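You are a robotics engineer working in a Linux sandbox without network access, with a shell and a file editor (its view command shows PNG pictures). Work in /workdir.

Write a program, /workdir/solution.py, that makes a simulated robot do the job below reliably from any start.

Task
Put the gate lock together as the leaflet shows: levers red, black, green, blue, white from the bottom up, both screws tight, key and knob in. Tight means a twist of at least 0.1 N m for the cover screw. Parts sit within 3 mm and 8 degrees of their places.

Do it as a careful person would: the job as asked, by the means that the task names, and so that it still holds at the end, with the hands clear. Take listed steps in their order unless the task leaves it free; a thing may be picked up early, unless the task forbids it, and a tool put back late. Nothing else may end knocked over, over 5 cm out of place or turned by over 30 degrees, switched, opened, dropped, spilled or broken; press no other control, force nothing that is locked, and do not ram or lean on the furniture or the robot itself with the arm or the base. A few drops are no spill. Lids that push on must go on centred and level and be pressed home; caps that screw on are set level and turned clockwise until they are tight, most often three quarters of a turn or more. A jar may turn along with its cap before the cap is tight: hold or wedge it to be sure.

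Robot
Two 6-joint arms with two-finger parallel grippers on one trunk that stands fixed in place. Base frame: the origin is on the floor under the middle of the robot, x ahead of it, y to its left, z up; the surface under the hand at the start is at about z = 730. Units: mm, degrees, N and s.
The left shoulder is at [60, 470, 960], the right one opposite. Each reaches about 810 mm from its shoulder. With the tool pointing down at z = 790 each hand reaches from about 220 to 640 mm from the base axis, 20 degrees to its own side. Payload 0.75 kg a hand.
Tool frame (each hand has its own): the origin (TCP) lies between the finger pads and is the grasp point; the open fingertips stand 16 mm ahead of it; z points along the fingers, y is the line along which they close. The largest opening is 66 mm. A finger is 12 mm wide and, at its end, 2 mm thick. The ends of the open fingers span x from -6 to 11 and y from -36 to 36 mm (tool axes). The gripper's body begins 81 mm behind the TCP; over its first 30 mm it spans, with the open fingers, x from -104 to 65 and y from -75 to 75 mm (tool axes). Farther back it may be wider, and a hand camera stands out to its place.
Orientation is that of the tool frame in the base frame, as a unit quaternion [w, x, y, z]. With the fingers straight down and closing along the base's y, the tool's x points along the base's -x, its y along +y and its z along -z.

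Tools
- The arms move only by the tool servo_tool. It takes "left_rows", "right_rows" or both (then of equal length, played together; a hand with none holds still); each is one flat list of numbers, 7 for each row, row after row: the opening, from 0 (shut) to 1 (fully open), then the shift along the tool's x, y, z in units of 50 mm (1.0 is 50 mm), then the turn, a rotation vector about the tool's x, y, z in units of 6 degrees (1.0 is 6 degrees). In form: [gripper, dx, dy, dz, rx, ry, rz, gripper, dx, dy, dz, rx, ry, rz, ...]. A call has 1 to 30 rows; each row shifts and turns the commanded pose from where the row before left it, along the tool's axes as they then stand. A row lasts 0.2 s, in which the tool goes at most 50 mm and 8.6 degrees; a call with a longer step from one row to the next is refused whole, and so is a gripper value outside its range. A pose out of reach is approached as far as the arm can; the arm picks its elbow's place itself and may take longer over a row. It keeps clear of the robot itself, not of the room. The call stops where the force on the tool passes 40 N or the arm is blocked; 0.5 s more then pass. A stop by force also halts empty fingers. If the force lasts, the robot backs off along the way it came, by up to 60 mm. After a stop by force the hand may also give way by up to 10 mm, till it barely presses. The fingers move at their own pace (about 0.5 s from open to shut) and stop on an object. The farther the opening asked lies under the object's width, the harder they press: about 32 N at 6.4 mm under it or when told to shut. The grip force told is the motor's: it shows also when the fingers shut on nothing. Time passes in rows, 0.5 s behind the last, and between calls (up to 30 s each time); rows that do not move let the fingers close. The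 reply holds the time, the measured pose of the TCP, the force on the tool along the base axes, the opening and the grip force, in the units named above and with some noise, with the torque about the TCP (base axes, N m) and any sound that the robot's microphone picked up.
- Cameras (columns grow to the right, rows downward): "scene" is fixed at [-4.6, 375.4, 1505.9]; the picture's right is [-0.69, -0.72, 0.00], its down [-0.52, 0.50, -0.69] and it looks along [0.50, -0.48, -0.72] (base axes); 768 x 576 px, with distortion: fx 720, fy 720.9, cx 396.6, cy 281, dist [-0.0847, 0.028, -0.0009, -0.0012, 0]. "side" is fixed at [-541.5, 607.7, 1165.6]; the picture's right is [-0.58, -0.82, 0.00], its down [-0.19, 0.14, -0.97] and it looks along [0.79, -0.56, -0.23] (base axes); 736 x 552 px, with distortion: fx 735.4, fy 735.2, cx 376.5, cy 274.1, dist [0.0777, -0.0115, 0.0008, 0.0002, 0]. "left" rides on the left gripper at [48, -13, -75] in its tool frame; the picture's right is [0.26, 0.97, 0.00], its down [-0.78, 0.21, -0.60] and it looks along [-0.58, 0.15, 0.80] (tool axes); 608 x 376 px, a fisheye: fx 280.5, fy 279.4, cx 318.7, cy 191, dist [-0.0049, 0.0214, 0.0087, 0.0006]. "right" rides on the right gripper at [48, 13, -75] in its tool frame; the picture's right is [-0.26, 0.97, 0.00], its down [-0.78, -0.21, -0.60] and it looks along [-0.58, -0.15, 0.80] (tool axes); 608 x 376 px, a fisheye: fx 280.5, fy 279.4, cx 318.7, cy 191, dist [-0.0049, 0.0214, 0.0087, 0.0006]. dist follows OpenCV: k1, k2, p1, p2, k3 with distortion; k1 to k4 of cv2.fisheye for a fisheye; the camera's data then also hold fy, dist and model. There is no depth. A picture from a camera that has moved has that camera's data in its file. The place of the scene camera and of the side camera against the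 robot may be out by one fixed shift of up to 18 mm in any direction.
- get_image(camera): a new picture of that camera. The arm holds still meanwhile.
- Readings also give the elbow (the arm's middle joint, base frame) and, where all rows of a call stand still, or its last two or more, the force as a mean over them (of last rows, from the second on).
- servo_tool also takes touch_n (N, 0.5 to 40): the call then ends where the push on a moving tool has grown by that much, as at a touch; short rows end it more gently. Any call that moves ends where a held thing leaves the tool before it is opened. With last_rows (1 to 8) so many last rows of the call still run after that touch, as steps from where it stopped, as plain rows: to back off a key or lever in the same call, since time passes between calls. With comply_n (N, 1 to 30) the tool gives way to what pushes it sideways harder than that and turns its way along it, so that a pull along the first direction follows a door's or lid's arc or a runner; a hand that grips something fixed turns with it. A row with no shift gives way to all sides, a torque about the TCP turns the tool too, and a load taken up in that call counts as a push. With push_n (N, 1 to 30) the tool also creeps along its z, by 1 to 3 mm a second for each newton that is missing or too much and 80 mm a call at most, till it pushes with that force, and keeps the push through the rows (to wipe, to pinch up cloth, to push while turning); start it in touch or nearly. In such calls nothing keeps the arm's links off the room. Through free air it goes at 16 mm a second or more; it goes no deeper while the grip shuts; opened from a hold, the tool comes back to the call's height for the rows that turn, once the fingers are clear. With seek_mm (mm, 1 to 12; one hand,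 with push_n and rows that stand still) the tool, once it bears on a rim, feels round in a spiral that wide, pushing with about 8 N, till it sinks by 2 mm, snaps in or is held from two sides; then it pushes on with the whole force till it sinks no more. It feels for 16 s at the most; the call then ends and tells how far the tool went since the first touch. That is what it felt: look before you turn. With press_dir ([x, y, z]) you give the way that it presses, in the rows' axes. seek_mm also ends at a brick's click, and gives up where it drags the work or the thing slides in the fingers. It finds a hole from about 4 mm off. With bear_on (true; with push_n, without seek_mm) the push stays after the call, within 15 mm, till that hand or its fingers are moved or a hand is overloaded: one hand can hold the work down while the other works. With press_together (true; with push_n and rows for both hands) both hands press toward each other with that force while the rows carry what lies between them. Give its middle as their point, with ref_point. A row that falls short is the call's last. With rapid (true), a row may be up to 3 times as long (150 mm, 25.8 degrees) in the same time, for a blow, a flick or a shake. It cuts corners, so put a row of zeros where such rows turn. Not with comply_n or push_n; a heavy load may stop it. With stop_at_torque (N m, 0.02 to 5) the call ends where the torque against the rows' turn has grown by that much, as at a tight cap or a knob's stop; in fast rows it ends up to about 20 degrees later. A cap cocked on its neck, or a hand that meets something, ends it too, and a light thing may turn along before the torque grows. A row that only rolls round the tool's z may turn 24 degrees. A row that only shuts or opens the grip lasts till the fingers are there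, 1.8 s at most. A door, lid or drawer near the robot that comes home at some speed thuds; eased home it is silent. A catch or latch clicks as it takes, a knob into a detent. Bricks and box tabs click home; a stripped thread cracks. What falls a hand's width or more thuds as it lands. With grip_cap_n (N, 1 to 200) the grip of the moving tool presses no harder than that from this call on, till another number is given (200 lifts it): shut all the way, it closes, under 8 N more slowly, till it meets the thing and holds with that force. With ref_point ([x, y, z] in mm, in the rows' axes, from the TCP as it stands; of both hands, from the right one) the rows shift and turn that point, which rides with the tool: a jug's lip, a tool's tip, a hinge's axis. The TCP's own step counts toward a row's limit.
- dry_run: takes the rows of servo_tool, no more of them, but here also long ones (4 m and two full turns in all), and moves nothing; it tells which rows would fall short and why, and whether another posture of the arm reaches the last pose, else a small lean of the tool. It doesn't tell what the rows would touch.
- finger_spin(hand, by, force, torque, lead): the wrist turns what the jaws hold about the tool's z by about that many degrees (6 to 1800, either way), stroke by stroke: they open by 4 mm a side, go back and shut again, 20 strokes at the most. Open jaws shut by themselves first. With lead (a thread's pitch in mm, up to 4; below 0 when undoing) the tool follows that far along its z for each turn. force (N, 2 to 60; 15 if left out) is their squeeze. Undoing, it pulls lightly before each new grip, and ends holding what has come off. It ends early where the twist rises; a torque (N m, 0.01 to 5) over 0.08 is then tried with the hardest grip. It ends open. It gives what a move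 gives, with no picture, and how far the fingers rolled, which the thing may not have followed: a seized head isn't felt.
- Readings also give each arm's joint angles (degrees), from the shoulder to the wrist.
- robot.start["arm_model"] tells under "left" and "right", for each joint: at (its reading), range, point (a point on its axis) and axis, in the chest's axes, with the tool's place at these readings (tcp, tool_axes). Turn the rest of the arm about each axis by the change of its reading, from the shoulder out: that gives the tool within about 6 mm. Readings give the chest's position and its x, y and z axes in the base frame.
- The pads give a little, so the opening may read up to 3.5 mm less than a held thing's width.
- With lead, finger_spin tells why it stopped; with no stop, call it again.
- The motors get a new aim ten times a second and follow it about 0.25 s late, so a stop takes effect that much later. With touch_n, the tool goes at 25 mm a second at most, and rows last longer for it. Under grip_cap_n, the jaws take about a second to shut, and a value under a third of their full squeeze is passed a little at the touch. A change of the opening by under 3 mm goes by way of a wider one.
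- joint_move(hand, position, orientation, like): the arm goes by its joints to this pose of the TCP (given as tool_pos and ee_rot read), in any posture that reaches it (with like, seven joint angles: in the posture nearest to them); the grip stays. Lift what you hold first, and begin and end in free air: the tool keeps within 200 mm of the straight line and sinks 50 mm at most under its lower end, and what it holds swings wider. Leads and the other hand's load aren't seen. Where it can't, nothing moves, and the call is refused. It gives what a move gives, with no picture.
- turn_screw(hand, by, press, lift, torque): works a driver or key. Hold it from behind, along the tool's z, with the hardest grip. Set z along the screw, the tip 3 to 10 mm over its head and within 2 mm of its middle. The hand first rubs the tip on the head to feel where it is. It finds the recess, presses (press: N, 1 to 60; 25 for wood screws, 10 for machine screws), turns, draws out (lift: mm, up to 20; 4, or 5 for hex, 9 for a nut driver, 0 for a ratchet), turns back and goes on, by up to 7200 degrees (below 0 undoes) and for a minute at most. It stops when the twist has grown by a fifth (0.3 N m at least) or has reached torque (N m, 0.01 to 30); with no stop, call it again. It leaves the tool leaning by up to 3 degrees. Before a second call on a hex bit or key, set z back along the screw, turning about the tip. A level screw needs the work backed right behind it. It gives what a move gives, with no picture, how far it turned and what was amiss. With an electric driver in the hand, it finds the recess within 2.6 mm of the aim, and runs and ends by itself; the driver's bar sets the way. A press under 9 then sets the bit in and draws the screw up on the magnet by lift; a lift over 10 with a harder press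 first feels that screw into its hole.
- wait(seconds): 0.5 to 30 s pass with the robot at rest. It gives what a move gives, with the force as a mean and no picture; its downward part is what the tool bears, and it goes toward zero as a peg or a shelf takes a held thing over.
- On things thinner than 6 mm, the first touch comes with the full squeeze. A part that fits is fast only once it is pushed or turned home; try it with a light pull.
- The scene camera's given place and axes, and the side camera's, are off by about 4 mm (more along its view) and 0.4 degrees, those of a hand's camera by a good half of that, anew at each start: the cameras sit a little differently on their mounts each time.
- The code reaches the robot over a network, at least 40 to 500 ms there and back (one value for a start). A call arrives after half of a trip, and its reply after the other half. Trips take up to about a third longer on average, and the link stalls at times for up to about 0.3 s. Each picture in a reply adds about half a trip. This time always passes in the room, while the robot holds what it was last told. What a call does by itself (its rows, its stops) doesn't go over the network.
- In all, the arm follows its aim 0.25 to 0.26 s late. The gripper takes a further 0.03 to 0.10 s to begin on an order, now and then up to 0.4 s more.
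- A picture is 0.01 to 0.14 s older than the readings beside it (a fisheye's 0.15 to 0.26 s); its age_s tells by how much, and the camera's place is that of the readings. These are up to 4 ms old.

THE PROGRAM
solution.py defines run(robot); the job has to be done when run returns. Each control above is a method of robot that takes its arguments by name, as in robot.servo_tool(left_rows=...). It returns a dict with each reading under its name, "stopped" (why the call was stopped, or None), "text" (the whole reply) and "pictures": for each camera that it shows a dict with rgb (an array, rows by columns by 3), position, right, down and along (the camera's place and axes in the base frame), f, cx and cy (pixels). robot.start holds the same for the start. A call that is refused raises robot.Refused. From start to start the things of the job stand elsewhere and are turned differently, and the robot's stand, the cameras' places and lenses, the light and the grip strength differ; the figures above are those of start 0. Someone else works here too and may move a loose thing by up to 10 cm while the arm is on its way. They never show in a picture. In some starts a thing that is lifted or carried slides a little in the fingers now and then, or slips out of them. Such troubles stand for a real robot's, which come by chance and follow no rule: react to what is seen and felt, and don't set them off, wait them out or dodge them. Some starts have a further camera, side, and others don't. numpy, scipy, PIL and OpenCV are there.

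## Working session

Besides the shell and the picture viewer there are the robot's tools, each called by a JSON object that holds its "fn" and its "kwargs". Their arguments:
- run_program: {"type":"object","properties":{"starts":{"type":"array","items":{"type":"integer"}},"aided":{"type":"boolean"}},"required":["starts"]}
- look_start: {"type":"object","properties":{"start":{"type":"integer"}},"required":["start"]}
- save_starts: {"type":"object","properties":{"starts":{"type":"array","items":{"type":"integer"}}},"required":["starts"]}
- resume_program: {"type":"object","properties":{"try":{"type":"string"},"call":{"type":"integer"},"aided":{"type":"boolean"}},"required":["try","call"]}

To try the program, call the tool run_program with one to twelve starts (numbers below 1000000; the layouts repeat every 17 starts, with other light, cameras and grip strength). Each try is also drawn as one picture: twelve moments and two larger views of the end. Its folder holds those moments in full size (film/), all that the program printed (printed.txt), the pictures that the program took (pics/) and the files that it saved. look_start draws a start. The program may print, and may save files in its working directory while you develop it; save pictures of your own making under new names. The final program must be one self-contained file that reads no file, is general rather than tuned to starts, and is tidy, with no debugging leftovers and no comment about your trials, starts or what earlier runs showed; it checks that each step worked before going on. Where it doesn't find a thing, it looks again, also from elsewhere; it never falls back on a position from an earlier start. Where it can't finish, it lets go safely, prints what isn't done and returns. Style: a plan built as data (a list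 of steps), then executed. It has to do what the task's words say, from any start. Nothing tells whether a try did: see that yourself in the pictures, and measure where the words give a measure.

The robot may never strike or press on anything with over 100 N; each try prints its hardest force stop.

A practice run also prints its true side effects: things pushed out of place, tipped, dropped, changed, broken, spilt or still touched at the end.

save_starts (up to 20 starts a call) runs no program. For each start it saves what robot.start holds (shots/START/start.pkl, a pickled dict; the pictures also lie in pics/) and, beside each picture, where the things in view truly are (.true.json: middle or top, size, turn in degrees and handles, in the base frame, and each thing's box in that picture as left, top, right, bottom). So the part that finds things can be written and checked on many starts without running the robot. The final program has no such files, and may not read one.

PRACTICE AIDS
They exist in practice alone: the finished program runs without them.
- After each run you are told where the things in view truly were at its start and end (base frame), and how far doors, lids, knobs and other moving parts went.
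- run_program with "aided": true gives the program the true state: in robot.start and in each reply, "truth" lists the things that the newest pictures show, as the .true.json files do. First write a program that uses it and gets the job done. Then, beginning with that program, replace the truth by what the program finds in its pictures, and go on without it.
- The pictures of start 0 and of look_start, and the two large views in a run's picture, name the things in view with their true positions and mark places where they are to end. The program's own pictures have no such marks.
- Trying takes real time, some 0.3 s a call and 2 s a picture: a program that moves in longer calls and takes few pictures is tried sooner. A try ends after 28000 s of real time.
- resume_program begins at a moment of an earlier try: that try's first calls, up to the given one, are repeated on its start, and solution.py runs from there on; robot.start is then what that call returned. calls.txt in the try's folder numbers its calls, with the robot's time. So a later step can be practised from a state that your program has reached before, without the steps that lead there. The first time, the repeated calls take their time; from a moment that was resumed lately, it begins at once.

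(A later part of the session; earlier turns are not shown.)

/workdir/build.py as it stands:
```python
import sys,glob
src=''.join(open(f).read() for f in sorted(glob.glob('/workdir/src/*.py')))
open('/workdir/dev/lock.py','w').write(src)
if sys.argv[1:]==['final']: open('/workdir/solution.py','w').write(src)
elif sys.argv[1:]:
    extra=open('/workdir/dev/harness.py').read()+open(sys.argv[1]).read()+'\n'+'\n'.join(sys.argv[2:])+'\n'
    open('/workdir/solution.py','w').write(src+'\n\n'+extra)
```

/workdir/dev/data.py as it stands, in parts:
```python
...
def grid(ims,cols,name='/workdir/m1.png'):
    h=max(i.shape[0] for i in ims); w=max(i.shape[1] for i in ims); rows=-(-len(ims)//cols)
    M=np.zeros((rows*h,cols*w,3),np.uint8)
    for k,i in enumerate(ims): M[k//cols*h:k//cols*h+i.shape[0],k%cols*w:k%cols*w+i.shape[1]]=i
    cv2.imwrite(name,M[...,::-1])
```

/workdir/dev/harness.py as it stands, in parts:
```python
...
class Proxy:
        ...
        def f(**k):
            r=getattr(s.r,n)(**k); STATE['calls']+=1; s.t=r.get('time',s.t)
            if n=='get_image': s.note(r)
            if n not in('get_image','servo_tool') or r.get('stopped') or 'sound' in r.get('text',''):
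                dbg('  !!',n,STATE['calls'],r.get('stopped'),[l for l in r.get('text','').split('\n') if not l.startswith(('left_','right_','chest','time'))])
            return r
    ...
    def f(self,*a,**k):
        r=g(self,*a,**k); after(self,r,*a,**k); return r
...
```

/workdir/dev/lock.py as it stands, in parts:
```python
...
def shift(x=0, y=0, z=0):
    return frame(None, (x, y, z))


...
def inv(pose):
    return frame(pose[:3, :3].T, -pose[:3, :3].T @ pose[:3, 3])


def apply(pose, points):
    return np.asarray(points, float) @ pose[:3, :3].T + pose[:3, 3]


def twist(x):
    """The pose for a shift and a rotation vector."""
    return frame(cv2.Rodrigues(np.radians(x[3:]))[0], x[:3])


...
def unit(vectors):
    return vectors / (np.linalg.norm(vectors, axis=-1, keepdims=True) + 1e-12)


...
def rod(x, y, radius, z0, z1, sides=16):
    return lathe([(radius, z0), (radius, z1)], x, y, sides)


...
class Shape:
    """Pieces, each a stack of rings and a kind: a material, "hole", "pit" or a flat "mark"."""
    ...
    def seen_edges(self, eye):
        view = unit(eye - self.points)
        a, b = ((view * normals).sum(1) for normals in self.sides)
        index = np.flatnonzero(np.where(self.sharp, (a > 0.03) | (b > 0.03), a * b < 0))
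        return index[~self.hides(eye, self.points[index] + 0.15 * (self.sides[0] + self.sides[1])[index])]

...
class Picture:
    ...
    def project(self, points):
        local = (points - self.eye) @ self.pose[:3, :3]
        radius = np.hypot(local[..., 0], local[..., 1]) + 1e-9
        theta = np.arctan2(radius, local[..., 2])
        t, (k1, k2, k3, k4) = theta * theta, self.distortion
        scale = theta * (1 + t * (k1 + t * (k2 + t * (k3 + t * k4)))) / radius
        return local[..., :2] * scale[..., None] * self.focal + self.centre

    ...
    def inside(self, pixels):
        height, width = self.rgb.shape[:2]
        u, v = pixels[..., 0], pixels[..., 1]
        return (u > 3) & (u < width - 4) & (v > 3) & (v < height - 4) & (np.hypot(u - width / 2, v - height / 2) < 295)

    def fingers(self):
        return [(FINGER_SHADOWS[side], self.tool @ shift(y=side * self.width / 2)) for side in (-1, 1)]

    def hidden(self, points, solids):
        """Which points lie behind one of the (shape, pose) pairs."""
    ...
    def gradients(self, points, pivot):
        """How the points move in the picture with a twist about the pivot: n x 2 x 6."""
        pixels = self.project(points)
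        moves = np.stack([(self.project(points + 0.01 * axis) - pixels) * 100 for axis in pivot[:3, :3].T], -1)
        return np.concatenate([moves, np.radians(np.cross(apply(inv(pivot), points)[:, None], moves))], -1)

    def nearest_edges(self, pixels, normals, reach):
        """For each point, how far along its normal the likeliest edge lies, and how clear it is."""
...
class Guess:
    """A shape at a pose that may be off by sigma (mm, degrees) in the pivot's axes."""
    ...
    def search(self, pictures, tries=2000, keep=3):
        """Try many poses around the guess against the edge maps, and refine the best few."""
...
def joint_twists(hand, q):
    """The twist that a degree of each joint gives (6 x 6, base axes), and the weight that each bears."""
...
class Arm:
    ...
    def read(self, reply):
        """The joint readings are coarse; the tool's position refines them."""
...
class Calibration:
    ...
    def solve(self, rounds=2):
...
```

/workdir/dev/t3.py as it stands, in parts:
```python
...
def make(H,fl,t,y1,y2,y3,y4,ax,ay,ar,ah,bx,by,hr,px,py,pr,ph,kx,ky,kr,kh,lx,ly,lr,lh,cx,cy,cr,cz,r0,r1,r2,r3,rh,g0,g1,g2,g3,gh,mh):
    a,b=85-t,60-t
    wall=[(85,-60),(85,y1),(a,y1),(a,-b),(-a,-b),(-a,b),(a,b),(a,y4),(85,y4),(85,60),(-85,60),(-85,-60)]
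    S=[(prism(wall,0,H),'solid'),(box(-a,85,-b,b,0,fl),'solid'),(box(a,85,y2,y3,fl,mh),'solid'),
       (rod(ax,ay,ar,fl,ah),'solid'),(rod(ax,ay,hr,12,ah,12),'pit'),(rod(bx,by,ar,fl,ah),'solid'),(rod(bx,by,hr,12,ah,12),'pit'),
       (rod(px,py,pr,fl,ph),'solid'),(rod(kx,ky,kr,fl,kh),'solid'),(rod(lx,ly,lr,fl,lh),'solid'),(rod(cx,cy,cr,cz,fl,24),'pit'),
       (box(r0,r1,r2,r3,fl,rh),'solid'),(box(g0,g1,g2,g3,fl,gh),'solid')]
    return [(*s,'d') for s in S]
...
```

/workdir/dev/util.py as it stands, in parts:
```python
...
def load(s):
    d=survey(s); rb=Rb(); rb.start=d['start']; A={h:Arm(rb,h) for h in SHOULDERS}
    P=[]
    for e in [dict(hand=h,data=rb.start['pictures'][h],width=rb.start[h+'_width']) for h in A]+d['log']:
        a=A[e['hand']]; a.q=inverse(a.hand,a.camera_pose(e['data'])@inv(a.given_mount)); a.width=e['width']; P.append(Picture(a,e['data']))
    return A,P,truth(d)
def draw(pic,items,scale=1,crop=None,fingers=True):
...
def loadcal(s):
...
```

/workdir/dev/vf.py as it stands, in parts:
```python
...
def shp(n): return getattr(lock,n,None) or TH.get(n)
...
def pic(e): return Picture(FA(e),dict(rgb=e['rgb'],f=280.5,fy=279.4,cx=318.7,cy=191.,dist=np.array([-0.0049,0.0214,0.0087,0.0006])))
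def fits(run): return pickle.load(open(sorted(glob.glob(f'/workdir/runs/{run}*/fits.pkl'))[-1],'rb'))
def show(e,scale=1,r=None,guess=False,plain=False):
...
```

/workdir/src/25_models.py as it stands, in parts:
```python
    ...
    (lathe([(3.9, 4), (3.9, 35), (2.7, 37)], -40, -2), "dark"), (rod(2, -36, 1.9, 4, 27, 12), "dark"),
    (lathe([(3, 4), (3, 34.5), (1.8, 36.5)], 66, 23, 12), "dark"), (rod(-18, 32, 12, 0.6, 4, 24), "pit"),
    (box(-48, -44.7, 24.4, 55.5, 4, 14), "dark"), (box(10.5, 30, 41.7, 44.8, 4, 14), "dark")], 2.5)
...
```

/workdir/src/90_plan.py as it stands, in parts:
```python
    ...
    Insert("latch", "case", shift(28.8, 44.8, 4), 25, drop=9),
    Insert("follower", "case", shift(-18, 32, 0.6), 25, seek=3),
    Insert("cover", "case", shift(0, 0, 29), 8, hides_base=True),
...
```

View /workdir/m1.png

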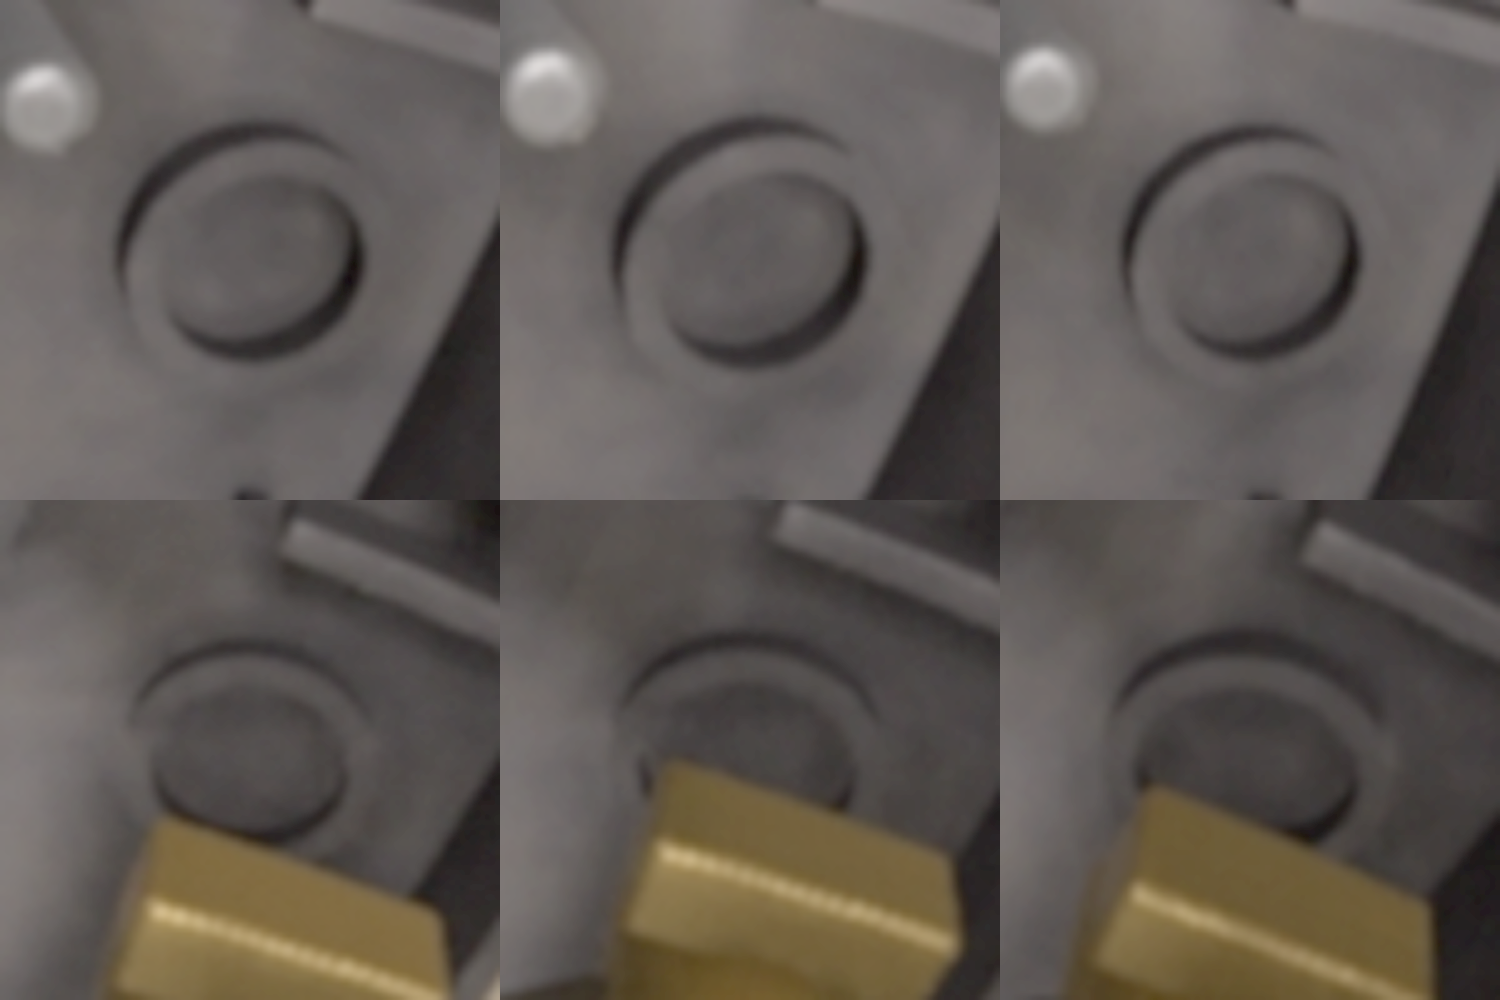

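```bash
cd /workdir/dev; export OMP_NUM_THREADS=1; cat > pf.py <<'EOF'
"""shape parameter fitting on logged fits"""
from vf import *
from scipy.optimize import least_squares
def fitshape(make,p0,entries,sig=None,free_pose=None,iters=(4,3,2,2,1.5),solids=True,verbose=True):
    """entries: (picture, pose, solids). Gauss-Newton over the shape's parameters (and each pose if free_pose sigma)."""
    p=np.array(p0,float); sig=np.full(len(p),2.) if sig is None else np.array(sig,float); poses=[e[1].copy() for e in entries]
    import lock
    for reach in iters:
        sh=make(p); alts=[]
        for k in range(len(p)):
            d=p.copy(); d[k]+=1e-4; s2=make(d); assert len(s2.points)==len(sh.points),k; alts.append((s2.points-sh.points)/1e-4)
        n=len(p)+6*len(entries); N=np.zeros((n,n)); g=np.zeros(n); sup=tot=0
        N[:len(p),:len(p)]+=np.diag(sig**-2.); g[:len(p)]-=(p-p0)/sig**2
        for i,(P,_,sol) in enumerate(entries):
            T=poses[i]; idx=sh.seen_edges(apply(inv(T),P.eye)); idx=idx[P.inside(P.project(apply(T,sh.points[idx])))]
            idx=idx[~P.hidden(apply(T,sh.points[idx]),sol+P.fingers())]
            c=len(p)+6*i+np.arange(6); N[c,c]+=np.array(free_pose if free_pose is not None else [1e-3]*6,float)**-2
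            if len(idx)<4: continue
            pts=apply(T,sh.points[idx]); px=P.project(pts); al=(P.project(pts+.1*sh.tangents[idx]@T[:3,:3].T)-px)*10
            w=np.minimum(np.linalg.norm(al,axis=1)*sh.lengths[idx],4); nr=unit(al)[:,::-1]*(1,-1)
            G=np.einsum('nk,nkj->nj',nr,P.gradients(pts,T)); J=np.c_[np.array([(G[:,:3]*a[idx]).sum(1) for a in alts]).T,G]
            off,cl=P.nearest_edges(px,nr,reach); ww=cl*w/(1+(off/(.5*reach))**2)**2; cols=np.r_[np.arange(len(p)),c]
            N[np.ix_(cols,cols)]+=J.T@(J*ww[:,None]); g[cols]+=J.T@(ww*off); sup+=(cl*w)@np.exp(-.5*(off/.6)**2); tot+=w.sum()
        st=np.linalg.solve(N,g); p=p+st[:len(p)]
        for i in range(len(entries)): poses[i]=poses[i]@twist(st[len(p)+6*i:len(p)+6*i+6])
        if verbose: print(p,round(sup/tot,3))
    print('sd',np.sqrt(np.diag(np.linalg.inv(N))[:len(p)]))
    return p,poses
def entries(run,name,minscore=0):
    return [(pic(e),e['fit'],[(shp(n),T) for n,T in e['solids'] if shp(n)]) for e in fits(run) if e['name']==name and e['score']>minscore]
EOF
python3 - <<'EOF'
from pf import *
E=entries('021','CASE')+entries('016','CASE')[:5]
mk=lambda p: Shape([(rod(p[3],p[4],p[0],4,p[2],24),'dark'),(rod(p[3],p[4],p[1],4,p[2],24),'pit')],9)
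p,_=fitshape(mk,[14.5,11.2,7.5,-18,32],E,iters=(4,3,3,2,2,1.5))
sh=Shape(mk(p).pieces,1)
grid([draw(P,[(sh,T)],5,(P.project(apply(T,(-18,32,4))),40)) for P,T,_ in E[:8]],4)
EOF
```

```text
[ 14.26  10.88   6.77 -17.71  32.05] 0.169
[ 14.15  10.63   6.99 -17.59  32.08] 0.289
[ 13.88  10.42   7.75 -17.67  32.01] 0.371
[ 13.7   10.33   8.15 -17.8   31.97] 0.561
[ 13.63  10.3    8.27 -17.85  31.96] 0.655
[ 13.61  10.3    8.29 -17.87  31.96] 0.667
sd [0.02 0.02 0.05 0.03 0.02]
```

View /workdir/m1.png

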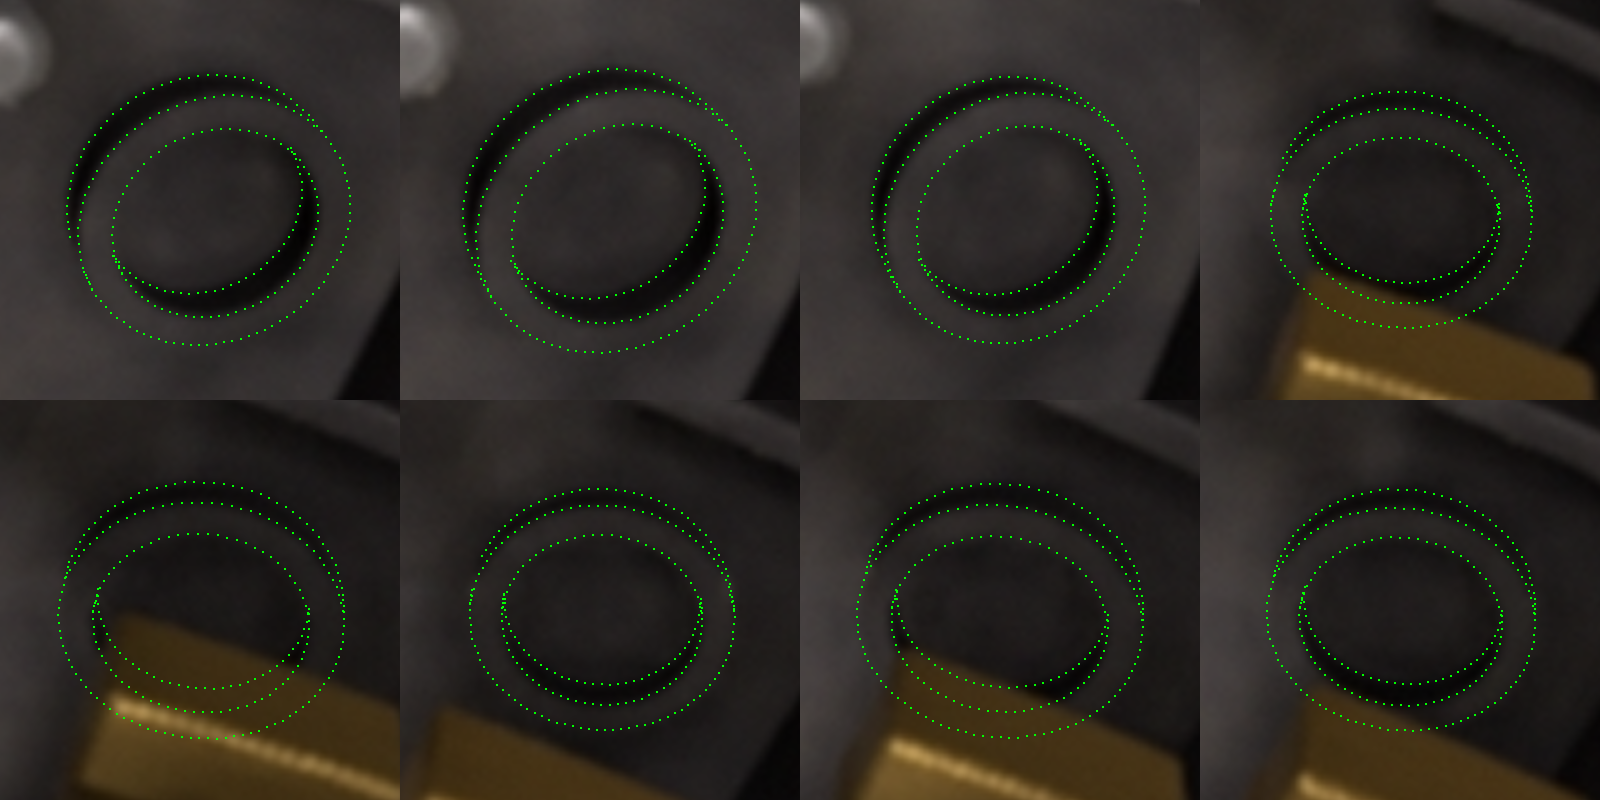

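```bash
cd /workdir/dev; export OMP_NUM_THREADS=1; python3 - <<'EOF'
from pf import *
L=fits('021')
ims=[show(L[11],6,35),show(L[11],6,35,plain=True),show(L[13],3.5,60),show(L[13],3.5,60,plain=True)]
for s in (0,2,3,5):
    A,P,T,TP,G=loadcal(s); sh,T0=TP['follower']
    c=[(np.linalg.norm(p.eye-T0[:3,3])*(0.3+unit(p.eye-T0[:3,3])[2]),p) for p in P if p.inside(p.project(T0[:3,3])) and not p.hidden(T0[None,:3,3],p.fingers())[0]]
    p=min(c,key=lambda c:c[0])[1]; f=Guess(sh,T0,T0,(3,3,.3,.3,.3,2)).search([p]); u=p.project(apply(f.pose,sh.middle))
    ims+=[draw(p,[(sh,f.pose)],10,(u,21)),draw(p,[],10,(u,21))]
grid(ims,4)
EOF
```

```text
(no output)
```

View /workdir/m1.png

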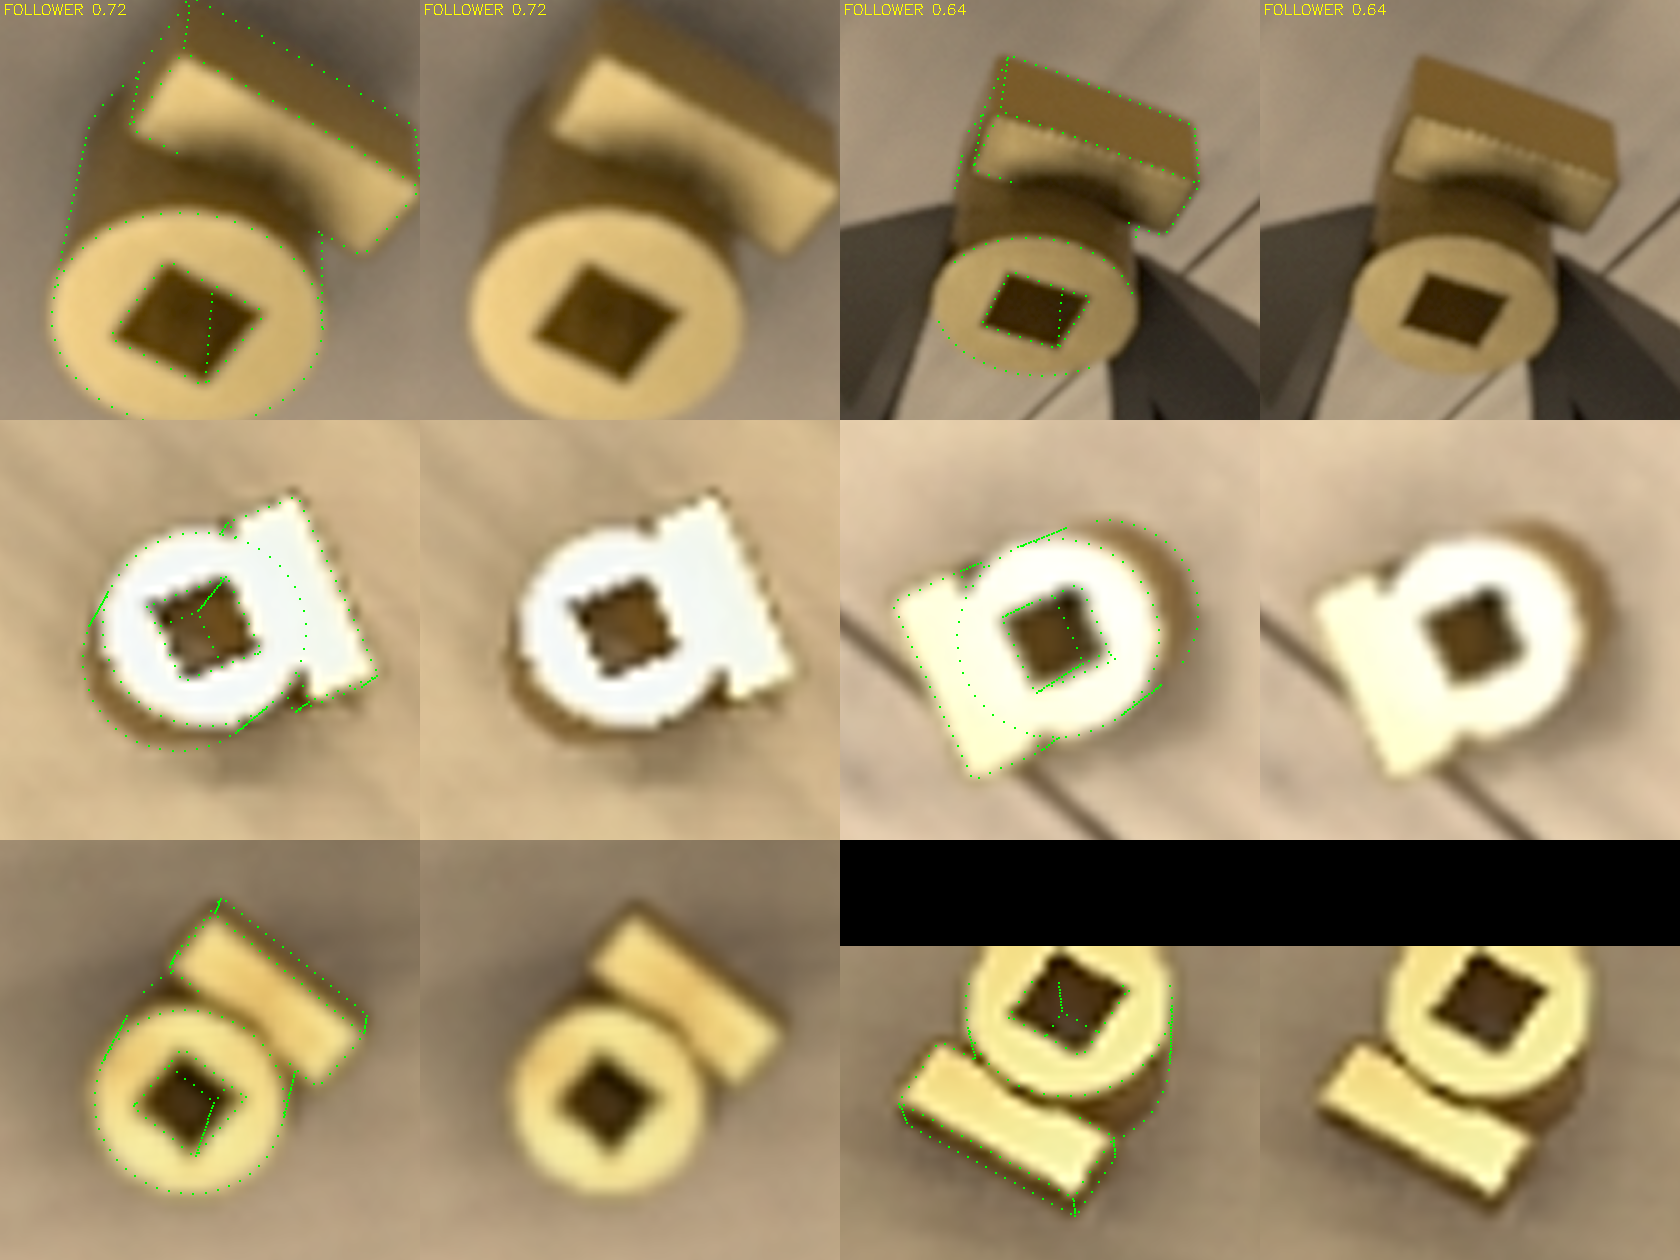

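```bash
cd /workdir; python3 - <<'EOF'
p='/workdir/src/25_models.py'; s=open(p).read()
s=s.replace(''', (rod(-18, 32, 12, 0.6, 4, 24), "pit"),''',''',
    (rod(-18, 32, 13.6, 4, 8.2, 24), "dark"), (rod(-18, 32, 10.4, 4, 8.2, 24), "pit"),''')
open(p,'w').write(s)
p='/workdir/src/90_plan.py'; s=open(p).read()
s=s.replace("shift(-18, 32, 0.6), 25, seek=3","shift(-18, 32, 4), 11, seek=3")
open(p,'w').write(s)
EOF
python3 build.py dev/x3.py "STEPS=[8,9,10]" "RESUME='/workdir/runs/021_start1/ck8.pkl'"
```

```text
(no output)
```

{"fn": "resume_program", "kwargs": {"try": "021_start1", "call": 43, "aided": true}}

```text
start 1: the program ran to its end; ended at 153 s after 58 calls; force stops 0; side effects: lk cover is still touched; lk cover does not stay where it was left; picture: runs/022_start1/film.png
truly, at the start (base frame, mm): lock case middle [408.0, -64.0, 748.0], turned -86.0 degrees; dead bolt middle [362.0, -250.0, 742.0], turned 89.0 degrees; brass ward ring middle [570.0, 152.0, 734.0], turned 164.0 degrees; red-marked lock lever middle [447.0, 190.0, 746.0], turned -90.0 degrees; black-marked lock lever middle [293.0, 190.0, 746.0], turned -90.0 degrees; green-marked lock lever middle [500.0, 190.0, 746.0], turned -90.0 degrees; blue-marked lock lever middle [345.0, 190.0, 746.0], turned -90.0 degrees; white-marked lock lever middle [394.0, 190.0, 746.0], turned -90.0 degrees; bevelled latch middle [275.0, -320.0, 742.0], turned 64.0 degrees; brass follower middle [427.0, 281.0, 743.0], turned 91.0 degrees; lock cover plate middle [516.0, -306.0, 751.0], turned -88.0 degrees; gate key middle [527.0, -33.0, 779.0], turned -92.0 degrees; brass door knob middle [556.0, -80.0, 767.0], turned 178.0 degrees; cover screw middle [269.0, 35.0, 742.0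], turned -116.0 degrees; cover screw middle [254.0, 125.0, 742.0], turned -74.0 degrees; cross screwdriver middle [250.0, -108.0, 745.0], turned -95.0 degrees
truly, at the end (base frame, mm): lock case middle [411.0, -66.0, 748.0], turned -87.0 degrees; dead bolt middle [362.0, -250.0, 742.0], turned 89.0 degrees; brass ward ring middle [375.0, -70.0, 738.0], turned 90.0 degrees; red-marked lock lever middle [447.0, 190.0, 746.0], turned -90.0 degrees; black-marked lock lever middle [293.0, 190.0, 746.0], turned -90.0 degrees; green-marked lock lever middle [500.0, 190.0, 746.0], turned -90.0 degrees; blue-marked lock lever middle [345.0, 190.0, 746.0], turned -90.0 degrees; white-marked lock lever middle [394.0, 190.0, 746.0], turned -90.0 degrees; bevelled latch middle [275.0, -320.0, 742.0], turned 64.0 degrees; brass follower middle [442.0, -44.0, 747.0], turned -87.0 degrees; lock cover plate middle [414.0, -67.0, 787.0], turned -87.0 degrees; gate key middle [527.0, -33.0, 779.0], turned -92.0 degrees; brass door knob middle [556.0, -80.0, 767.0], turned 178.0 degrees; cover screw middle [269.0, 35.0, 742.0], turned -116.0 degrees; cover screw middle [254.0, 125.0, 742.0], turned -74.0 degrees; key block middle [525.0, -83.0, 745.0], turned -92.0 degrees
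8 follower call 43 t 56.2
9 cover call 68 t 113.4
setback stopped in row 4 (right hand): the arm was blocked; the commanded pose is now the measured one
cpu 4
```

```bash
cd /workdir; cat $(ls -d runs/* | tail -1)/dbg.txt | cut -c1-330
```

```text
STEP 8 follower 43 56.2
  move ('left', 20, np.float64(3.4), True, array([435.88, -42.41, 734.5 ]))
   #0 c46 FOLLOWER 0.72/326 [ 0.93  0.99 -0.89  0.15  0.21  0.14]
  approach 5 [-0.19  0.2   0.2 ] [-0.2  -0.02  0.05]
  reach [-0.26  0.2   0.21]
  grip left 0 -> 18.7 33.2
   #1 c53 FOLLOWER 0.38/189 [ 0.96  0.36 -0.55 -0.63 -1.01 -2.86]
   #2 c53 FOLLOWER 0.60/300 [  0.9    0.47  -0.47  -3.43  -0.66 -12.15]
   #3 c56 FOLLOWER 0.66/337 [ 0.69 -0.28 -1.52 -0.58  0.25 -2.54]
   #4 c56 FOLLOWER 0.67/343 [ 0.76 -0.28 -1.68 -1.07  0.37 -3.28]
   #5 c56 CASE 0.64/1076 [ 0.23 -0.01 -0.08 -0.48  0.01 -0.21]
  approach 21 [ 0.22 -0.41 -0.81] [-0.04 -0.18 -0.1 ]
   #6 c59 FOLLOWER 0.68/348 [ 0.05  0.06 -0.1  -0.74  0.09 -0.38]
   #7 c59 FOLLOWER 0.69/352 [ 0.07  0.12 -0.12 -1.22  0.14 -0.64]
   #8 c59 CASE 0.63/1022 [-0.62 -0.48 -1.02 -0.14  0.12 -0.  ]
  approach 13.5 [-0.67 -0.14 -0.11] [0.31 0.09 0.13]
  lower [0.4  0.27 6.74] [-2.1  3.3  3.6]
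  press (4, 2) {'seek_mm': 3} [ 2.66 -3.3  -5.33] [-6.2  8.6  8.2] ['time: 108.3', 'the left tool went since the first touch: [2.6, -1.7, -0.1]']
  lower [ 1.39 -1.57  1.21] [-2.5  4.2 13.4]
  grip left 25.4 -> 25.6 0.1
   #9 c68 CASE 0.66/1121 [ 2.9   3.72  1.22 -0.   -0.16 -0.32]
   #10 c68 FOLLOWER 0.74/329 [0.74 0.19 0.43 0.29 0.02 1.11]
  seated [0.74 0.19 0.43 0.29 0.02 1.11]
STEP 9 cover 68 113.4
  move ('right', 0, np.float64(2.5), True, array([409.09, -64.95, 759.36]))
   #11 c71 COVER 0.70/953 [-0.29 -1.13 -1.24  0.05  0.21 -0.07]
  approach 5 [ 1.84 -0.17  0.35] [-0.17  0.11  0.3 ]
  reach [ 0.32  0.01 -0.12]
  grip right 0 -> 31.5 33.2
   #12 c78 COVER 0.61/798 [-0.1  -0.31 -0.46 -0.26 -0.12  0.61]
   #13 c78 COVER 0.61/797 [-0.09 -0.31 -0.47 -0.26 -0.13  0.61]
   #14 c80 COVER 0.59/776 [-0.08 -0.11 -0.04 -0.11  0.02  0.04]
   #15 c80 COVER 0.59/779 [-0.08 -0.11 -0.04 -0.11  0.02  0.05]
   #16 c80 CASE 0.63/511 [ 2.    1.33  0.06  0.45  0.19 -0.49]
  approach 18 [-0.75 -0.38 -1.86] [ 0.18 -0.2  -0.17]
  approach 10.5 [0.32 0.93 2.92] [0.03 0.13 0.01]
  lower [1.02 0.46 6.92] [0.2 0.7 3.9]
  approach 18 [-2.32 -2.2  -6.1 ] [ 1.15 -0.06 -0.03]
  approach 10.5 [-0.35 -0.17  0.93] [ 0.17 -0.09  0.12]
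  lower [0.7  1.56 8.94] [-2.8 -2.4 -5.5]
  approach 18 [-0.06  1.04 -0.68] [ 0.16 -0.01 -0.19]
  approach 10.5 [-1.76 -0.29 -0.29] [ 0.11  0.22 -0.19]
  lower [ 2.78  2.89 16.85] [-0.3 -0.3 -5.7]
  !! servo_tool 101 stopped in row 4 (right hand): the arm was blocked; the commanded pose is now the measured one ["right joints allow a turn about the tool's z of: [70.0, -270.0]", 'stops so far: 1', 'stopped in row 4 (right hand): the arm was blocked; the commanded pose is now the measured one']
```

```bash
cd /workdir; python3 build.py; cd dev; export OMP_NUM_THREADS=1; python3 - <<'EOF'
from vf import *
L=fits('022'); ims=[show(L[i],1.4) for i in (11,13,15,16)]
grid(ims,2)
C=pickle.load(open('/workdir/runs/022_start1/calls.pkl','rb'))
for c in C[-22:]: print(c['call'],c['pose'][:3,3],(c['aims'][-1] if len(c['aims']) else c['aim0'])-c['q'],c['direction'].astype(int),c['force'],c['lagstate'][[1,2,4,7,8,10]])
EOF
```

```text
79 [359.49  -0.93 815.32] [-0.5  -0.24 -1.5   0.2   0.09 -0.38] [ 1  1 -1  1  1  1] [-1.4 -3.  -5.1] [ 1.31  1.4   0.94 -1.21 -0.6  -1.01]
81 [450.54 -54.22 805.86] [ 0.29 -0.48 -1.67  0.07  0.72  0.29] [-1  1 -1  0  1 -1] [-4.8 -4.9 -3.4] [ 1.31  1.41  0.92 -1.28 -0.66 -1.01]
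82 [442.31 -48.66 802.95] [ 0.05 -1.57 -0.4   0.01 -0.    0.05] [ 1  0  1  0 -1  1] [ 1.7  3.  -5.5] [ 1.3   1.41  0.92 -1.27 -0.64 -1.01]
83 [442.6  -49.44 795.36] [-0.09 -0.52 -0.56  0.18  0.17  0.03] [-1  1  1  1 -1 -1] [-1.4 -1.8 -3.3] [ 1.3   1.4   0.96 -1.28 -0.64 -1.01]
84 [441.43 -50.14 790.84] [-0.13 -0.75 -0.43  0.22 -0.32  0.14] [-1  1  1  1 -1  0] [-2.8 -1.8 -4.8] [ 1.3   1.35  0.97 -1.29 -0.64 -1.01]
85 [443.67 -48.14 792.64] [-0.1  -1.74  0.05 -0.07 -0.55  0.08] [-1  0  1  0 -1  0] [-3.4 -3.  -5.7] [ 1.29  1.3   1.   -1.3  -0.63 -1.01]
86 [444.45 -48.32 789.94] [ 0.01 -0.54 -0.02 -0.06 -0.29  0.28] [ 0  1  1 -1 -1  0] [ 0.4  0.9 -3.5] [ 1.29  1.3   1.01 -1.3  -0.63 -1.01]
87 [444.37 -48.61 786.14] [ 0.11 -0.3  -0.23  0.02 -0.29  0.37] [ 1  1  1  0 -1  1] [0.2 0.7 3.9] [ 1.29  1.3   1.01 -1.3  -0.63 -1.01]
88 [441.72 -50.88 791.83] [-0.08 -4.81 -1.33  0.09  0.54  0.14] [ 0 -1 -1  0  1  0] [  5.5   5.9 -10. ] [ 1.29  1.3   1.01 -1.3  -0.63 -1.01]
89 [440.64 -51.9  791.35] [-0.02 -5.47 -0.18  0.03 -0.08  0.29] [ 0 -1  1  0 -1  1] [  8.9   9.6 -10.2] [ 1.57  1.47  1.09 -1.43 -0.56 -1.01]
90 [441.03 -51.27 791.12] [ 0.06 -5.52 -0.24 -0.17 -0.36  0.38] [ 0 -1  1  0 -1  1] [ 8.1  9.7 -9.5] [ 1.68  1.28  1.08 -1.51 -0.52 -1.01]
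91 [443.48 -49.74 791.36] [ 0.15 -5.36 -0.19 -0.01 -0.12 -0.13] [ 1 -1  1 -1 -1  1] [ 10.7   9.1 -10.2] [ 1.73  1.2   1.1  -1.54 -0.5  -1.  ]
92 [442.99 -49.24 790.65] [ 0.11 -5.15 -0.19  0.18 -0.32 -0.18] [ 0 -1  1  1 -1 -1] [ 8.8  8.2 -9.1] [ 1.74  1.19  1.1  -1.55 -0.5  -1.01]
93 [442.47 -49.43 786.75] [ 0.13 -1.55 -0.96 -0.06  0.26 -0.04] [ 0  1  1  0 -1 -1] [ 0.8 -0.1 -5.2] [ 1.74  1.19  1.11 -1.55 -0.5  -1.01]
94 [444.05 -47.51 788.16] [ 0.09 -1.15 -1.57 -0.08  0.05  0.06] [ 0  1 -1 -1 -1  0] [-2.8 -2.4 -5.5] [ 1.74  1.19  1.11 -1.55 -0.5  -1.01]
95 [440.34 -51.27 793.52] [ 0.12 -6.8  -1.17  0.01 -0.09  0.03] [ 0 -1 -1  0  1  0] [  9.6  10.5 -12.4] [ 1.74  1.19  1.11 -1.55 -0.5  -1.01]
96 [439.76 -52.08 792.43] [ 0.08 -6.79 -0.95 -0.07  0.13  0.1 ] [ 0 -1  1 -1 -1  0] [  9.7  11.3 -11.6] [ 1.76  1.4   1.05 -1.54 -0.5  -1.01]
97 [443.29 -48.03 796.54] [-0.01 -6.63 -1.43  0.02  0.08  0.22] [-1 -1 -1  0 -1  0] [  9.2   9.  -12.4] [ 1.77  1.26  1.03 -1.55 -0.5  -1.  ]
98 [444.35 -48.03 796.36] [-0.07 -6.45 -0.07  0.15 -0.18 -0.18] [-1 -1  1  0 -1  1] [ 10.9  11.1 -10.5] [ 1.77  1.28  1.05 -1.55 -0.5  -1.  ]
99 [441.58 -49.35 789.43] [ 0.   -2.84 -1.15 -0.06  0.44 -0.02] [ 0  1  1  1 -1 -1] [ 3.2  2.9 -7.3] [ 1.77  1.32  1.08 -1.55 -0.49 -1.  ]
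100 [446.13 -46.18 796.06] [ 0.01 -2.17 -1.35  0.05 -0.08  0.06] [ 0  1 -1 -1 -1  1] [-0.3 -0.3 -5.7] [ 1.77  1.31  1.08 -1.55 -0.49 -1.  ]
101 [444.18 -48.63 798.57] [ 0.05 -7.14 -2.26  0.08  0.9  -0.08] [0 0 0 0 0 0] [ 1.5  0.6 -3.5] [ 1.77  1.31  1.08 -1.55 -0.49 -1.  ]
```

View /workdir/m1.png

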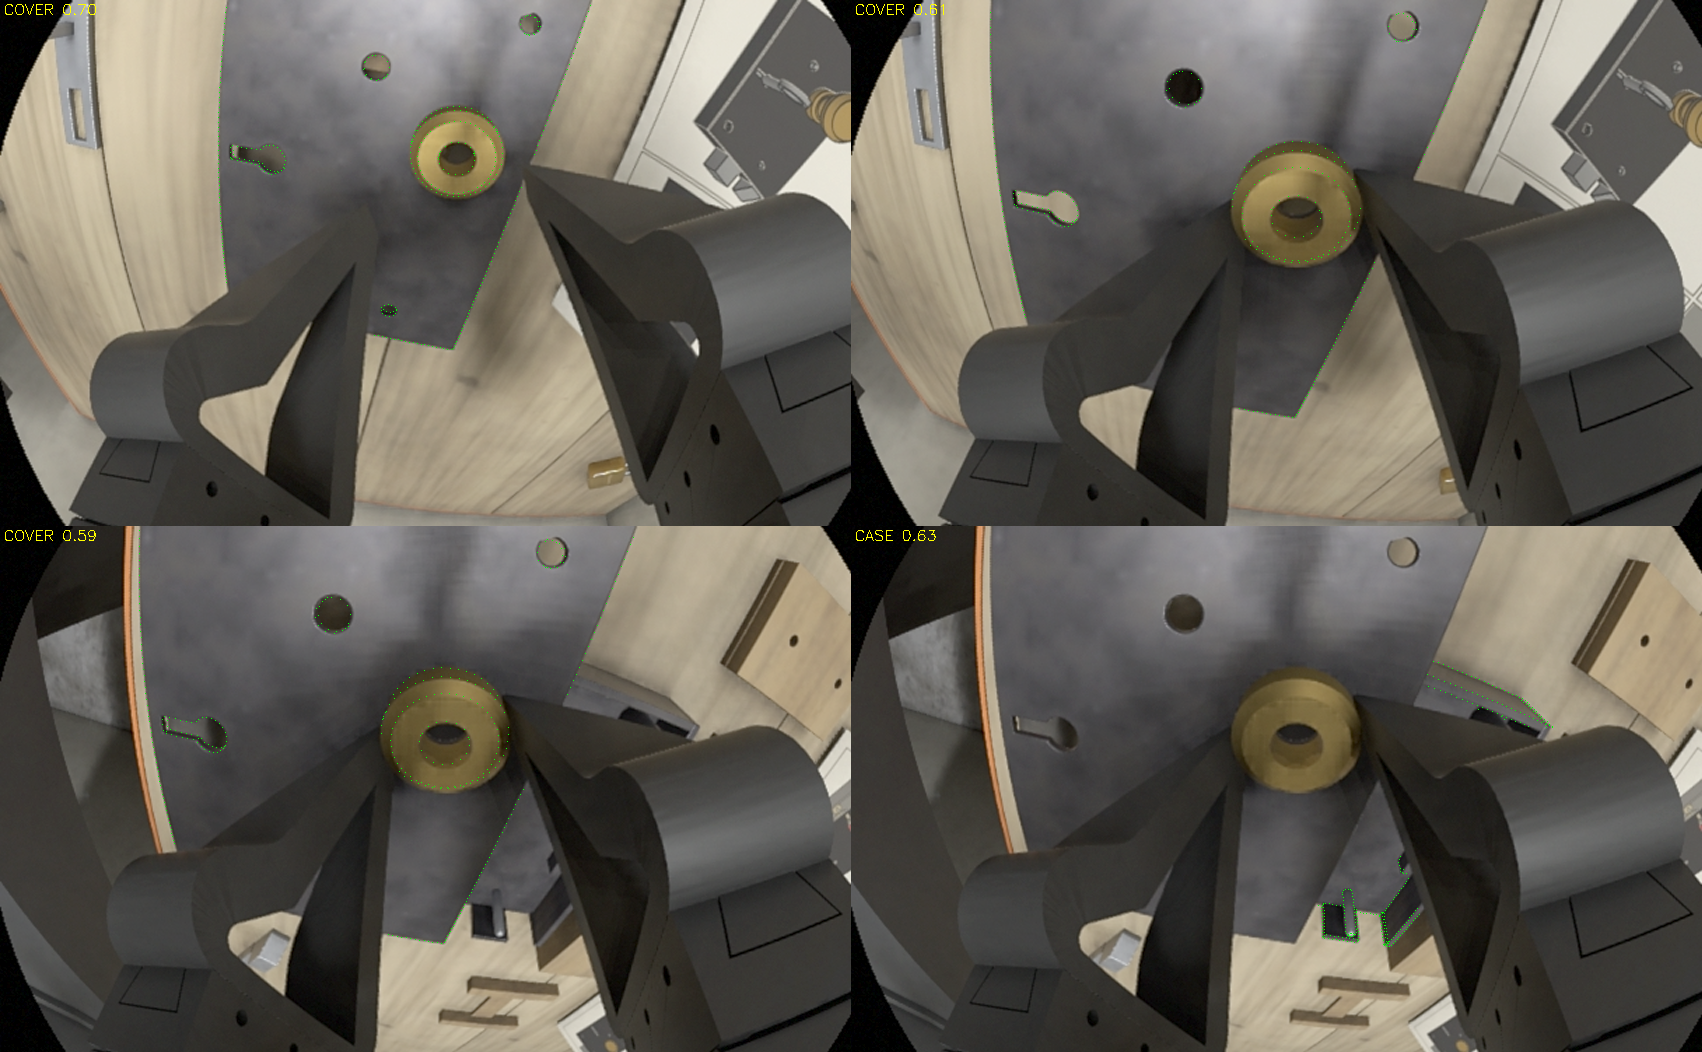

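```bash
cd /workdir/dev; export OMP_NUM_THREADS=1; python3 - <<'EOF'
from vf import *
C=pickle.load(open('/workdir/runs/022_start1/calls.pkl','rb'))
for c in C:
  if 69<c['call']<83 or c['call'] in(88,95,101): print(c['call'],c['pose'][:3,3],c['q']-c['q0'],(c['aims'][-1] if len(c['aims']) else c['aim0'])-c['q'],c['direction'].astype(int),c['force'],joint_twists(c['hand'],c['q'])[1][1:5],len(c['aims']))
EOF
cat /workdir/runs/021_start1/dbg.txt | head -0; grep -c . /workdir/runs/022_start1/calls.txt
```

```text
70 [ 545.64 -288.63  805.31] [ 26.41  53.21 -54.96   0.3    1.72  84.6 ] [-0.12  0.74 -2.71  0.06  1.17  0.05] [ 1  1 -1  1  1  1] [-3.2 -0.8  0.1] [ 1.14  0.52 -0.   -0.  ] 9
72 [ 549.3  -288.57  789.78] [-0.23  2.21 -1.07  0.26 -1.24  0.03] [-0.19  0.43 -2.17 -0.14  0.48 -0.  ] [-1  1 -1  1 -1  0] [-3.5 -1.3  1.1] [ 1.15  0.51 -0.   -0.  ] 1
73 [ 549.89 -288.43  777.99] [-0.01  1.33 -0.09 -0.   -1.2   0.1 ] [ 0.07  0.19 -0.8  -0.42  0.15 -0.03] [ 1  1  1 -1 -1  0] [-0.6 -0.3  0.3] [ 1.15  0.5  -0.   -0.  ] 1
74 [ 550.1  -288.58  769.19] [-0.02  0.79  0.34 -0.01 -1.37  0.  ] [ 0.18  0.17 -0.64 -0.5   0.29  0.08] [ 1  1  1 -1 -1  0] [1.5 0.3 1.8] [ 1.16  0.5  -0.   -0.  ] 1
75 [ 548.57 -288.4   763.72] [ 0.21  0.6  -0.   -0.4  -0.18  0.  ] [ 0.05  0.02 -0.4  -0.19 -0.14  0.2 ] [ 1  1  1 -1 -1  0] [-1.4 -0.8  3.8] [ 1.16  0.5  -0.   -0.  ] 1
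76 [ 548.88 -288.07  763.62] [ 0.03 -0.01  0.03 -0.02 -0.17  0.  ] [ 0.02  0.03 -0.44 -0.17  0.03  0.2 ] [ 1  1  1 -1 -1  0] [-1.1 -0.2  4.3] [ 1.16  0.5  -0.   -0.  ] 0
77 [ 547.06 -288.82  800.98] [-0.01 -3.62 -0.93 -0.    5.37  0.  ] [ 0.02 -2.56 -1.55 -0.23  0.49  0.21] [ 0 -1 -1  0  1  0] [ 0.9 -0.2 -7.1] [ 1.15  0.52 -0.   -0.  ] 4
79 [359.49  -0.93 815.32] [ 37.1    7.17 -16.83  -0.32   9.64  35.12] [-0.5  -0.24 -1.5   0.2   0.09 -0.38] [ 1  1 -1  1  1  1] [-1.4 -3.  -5.1] [ 1.23  0.55 -0.   -0.  ] 9
81 [450.54 -54.22 805.86] [-10.63   3.74  -5.56   0.07   0.94 -10.09] [ 0.29 -0.48 -1.67  0.07  0.72  0.29] [-1  1 -1  0  1 -1] [-4.8 -4.9 -3.4] [ 1.26  0.56 -0.   -0.  ] 4
82 [442.31 -48.66 802.95] [ 1.05 -0.    0.58 -0.18 -0.37  1.  ] [ 0.05 -1.57 -0.4   0.01 -0.    0.05] [ 1  0  1  0 -1  1] [ 1.7  3.  -5.5] [ 1.26  0.55 -0.   -0.  ] 1
88 [441.72 -50.88 791.83] [ 0.05 -0.11 -0.91 -0.02  2.39 -0.1 ] [-0.08 -4.81 -1.33  0.09  0.54  0.14] [ 0 -1 -1  0  1  0] [  5.5   5.9 -10. ] [ 1.26  0.55 -0.   -0.  ] 2
95 [440.34 -51.27 793.52] [-0.   -0.04 -0.98  0.07  2.95  0.  ] [ 0.12 -6.8  -1.17  0.01 -0.09  0.03] [ 0 -1 -1  0  1  0] [  9.6  10.5 -12.4] [ 1.26  0.55 -0.   -0.  ] 2
101 [444.18 -48.63 798.57] [ 0.01 -0.1  -0.3  -0.1   1.4   0.  ] [ 0.05 -7.14 -2.26  0.08  0.9  -0.08] [0 0 0 0 0 0] [ 1.5  0.6 -3.5] [ 1.26  0.55 -0.   -0.  ] 2
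101
```

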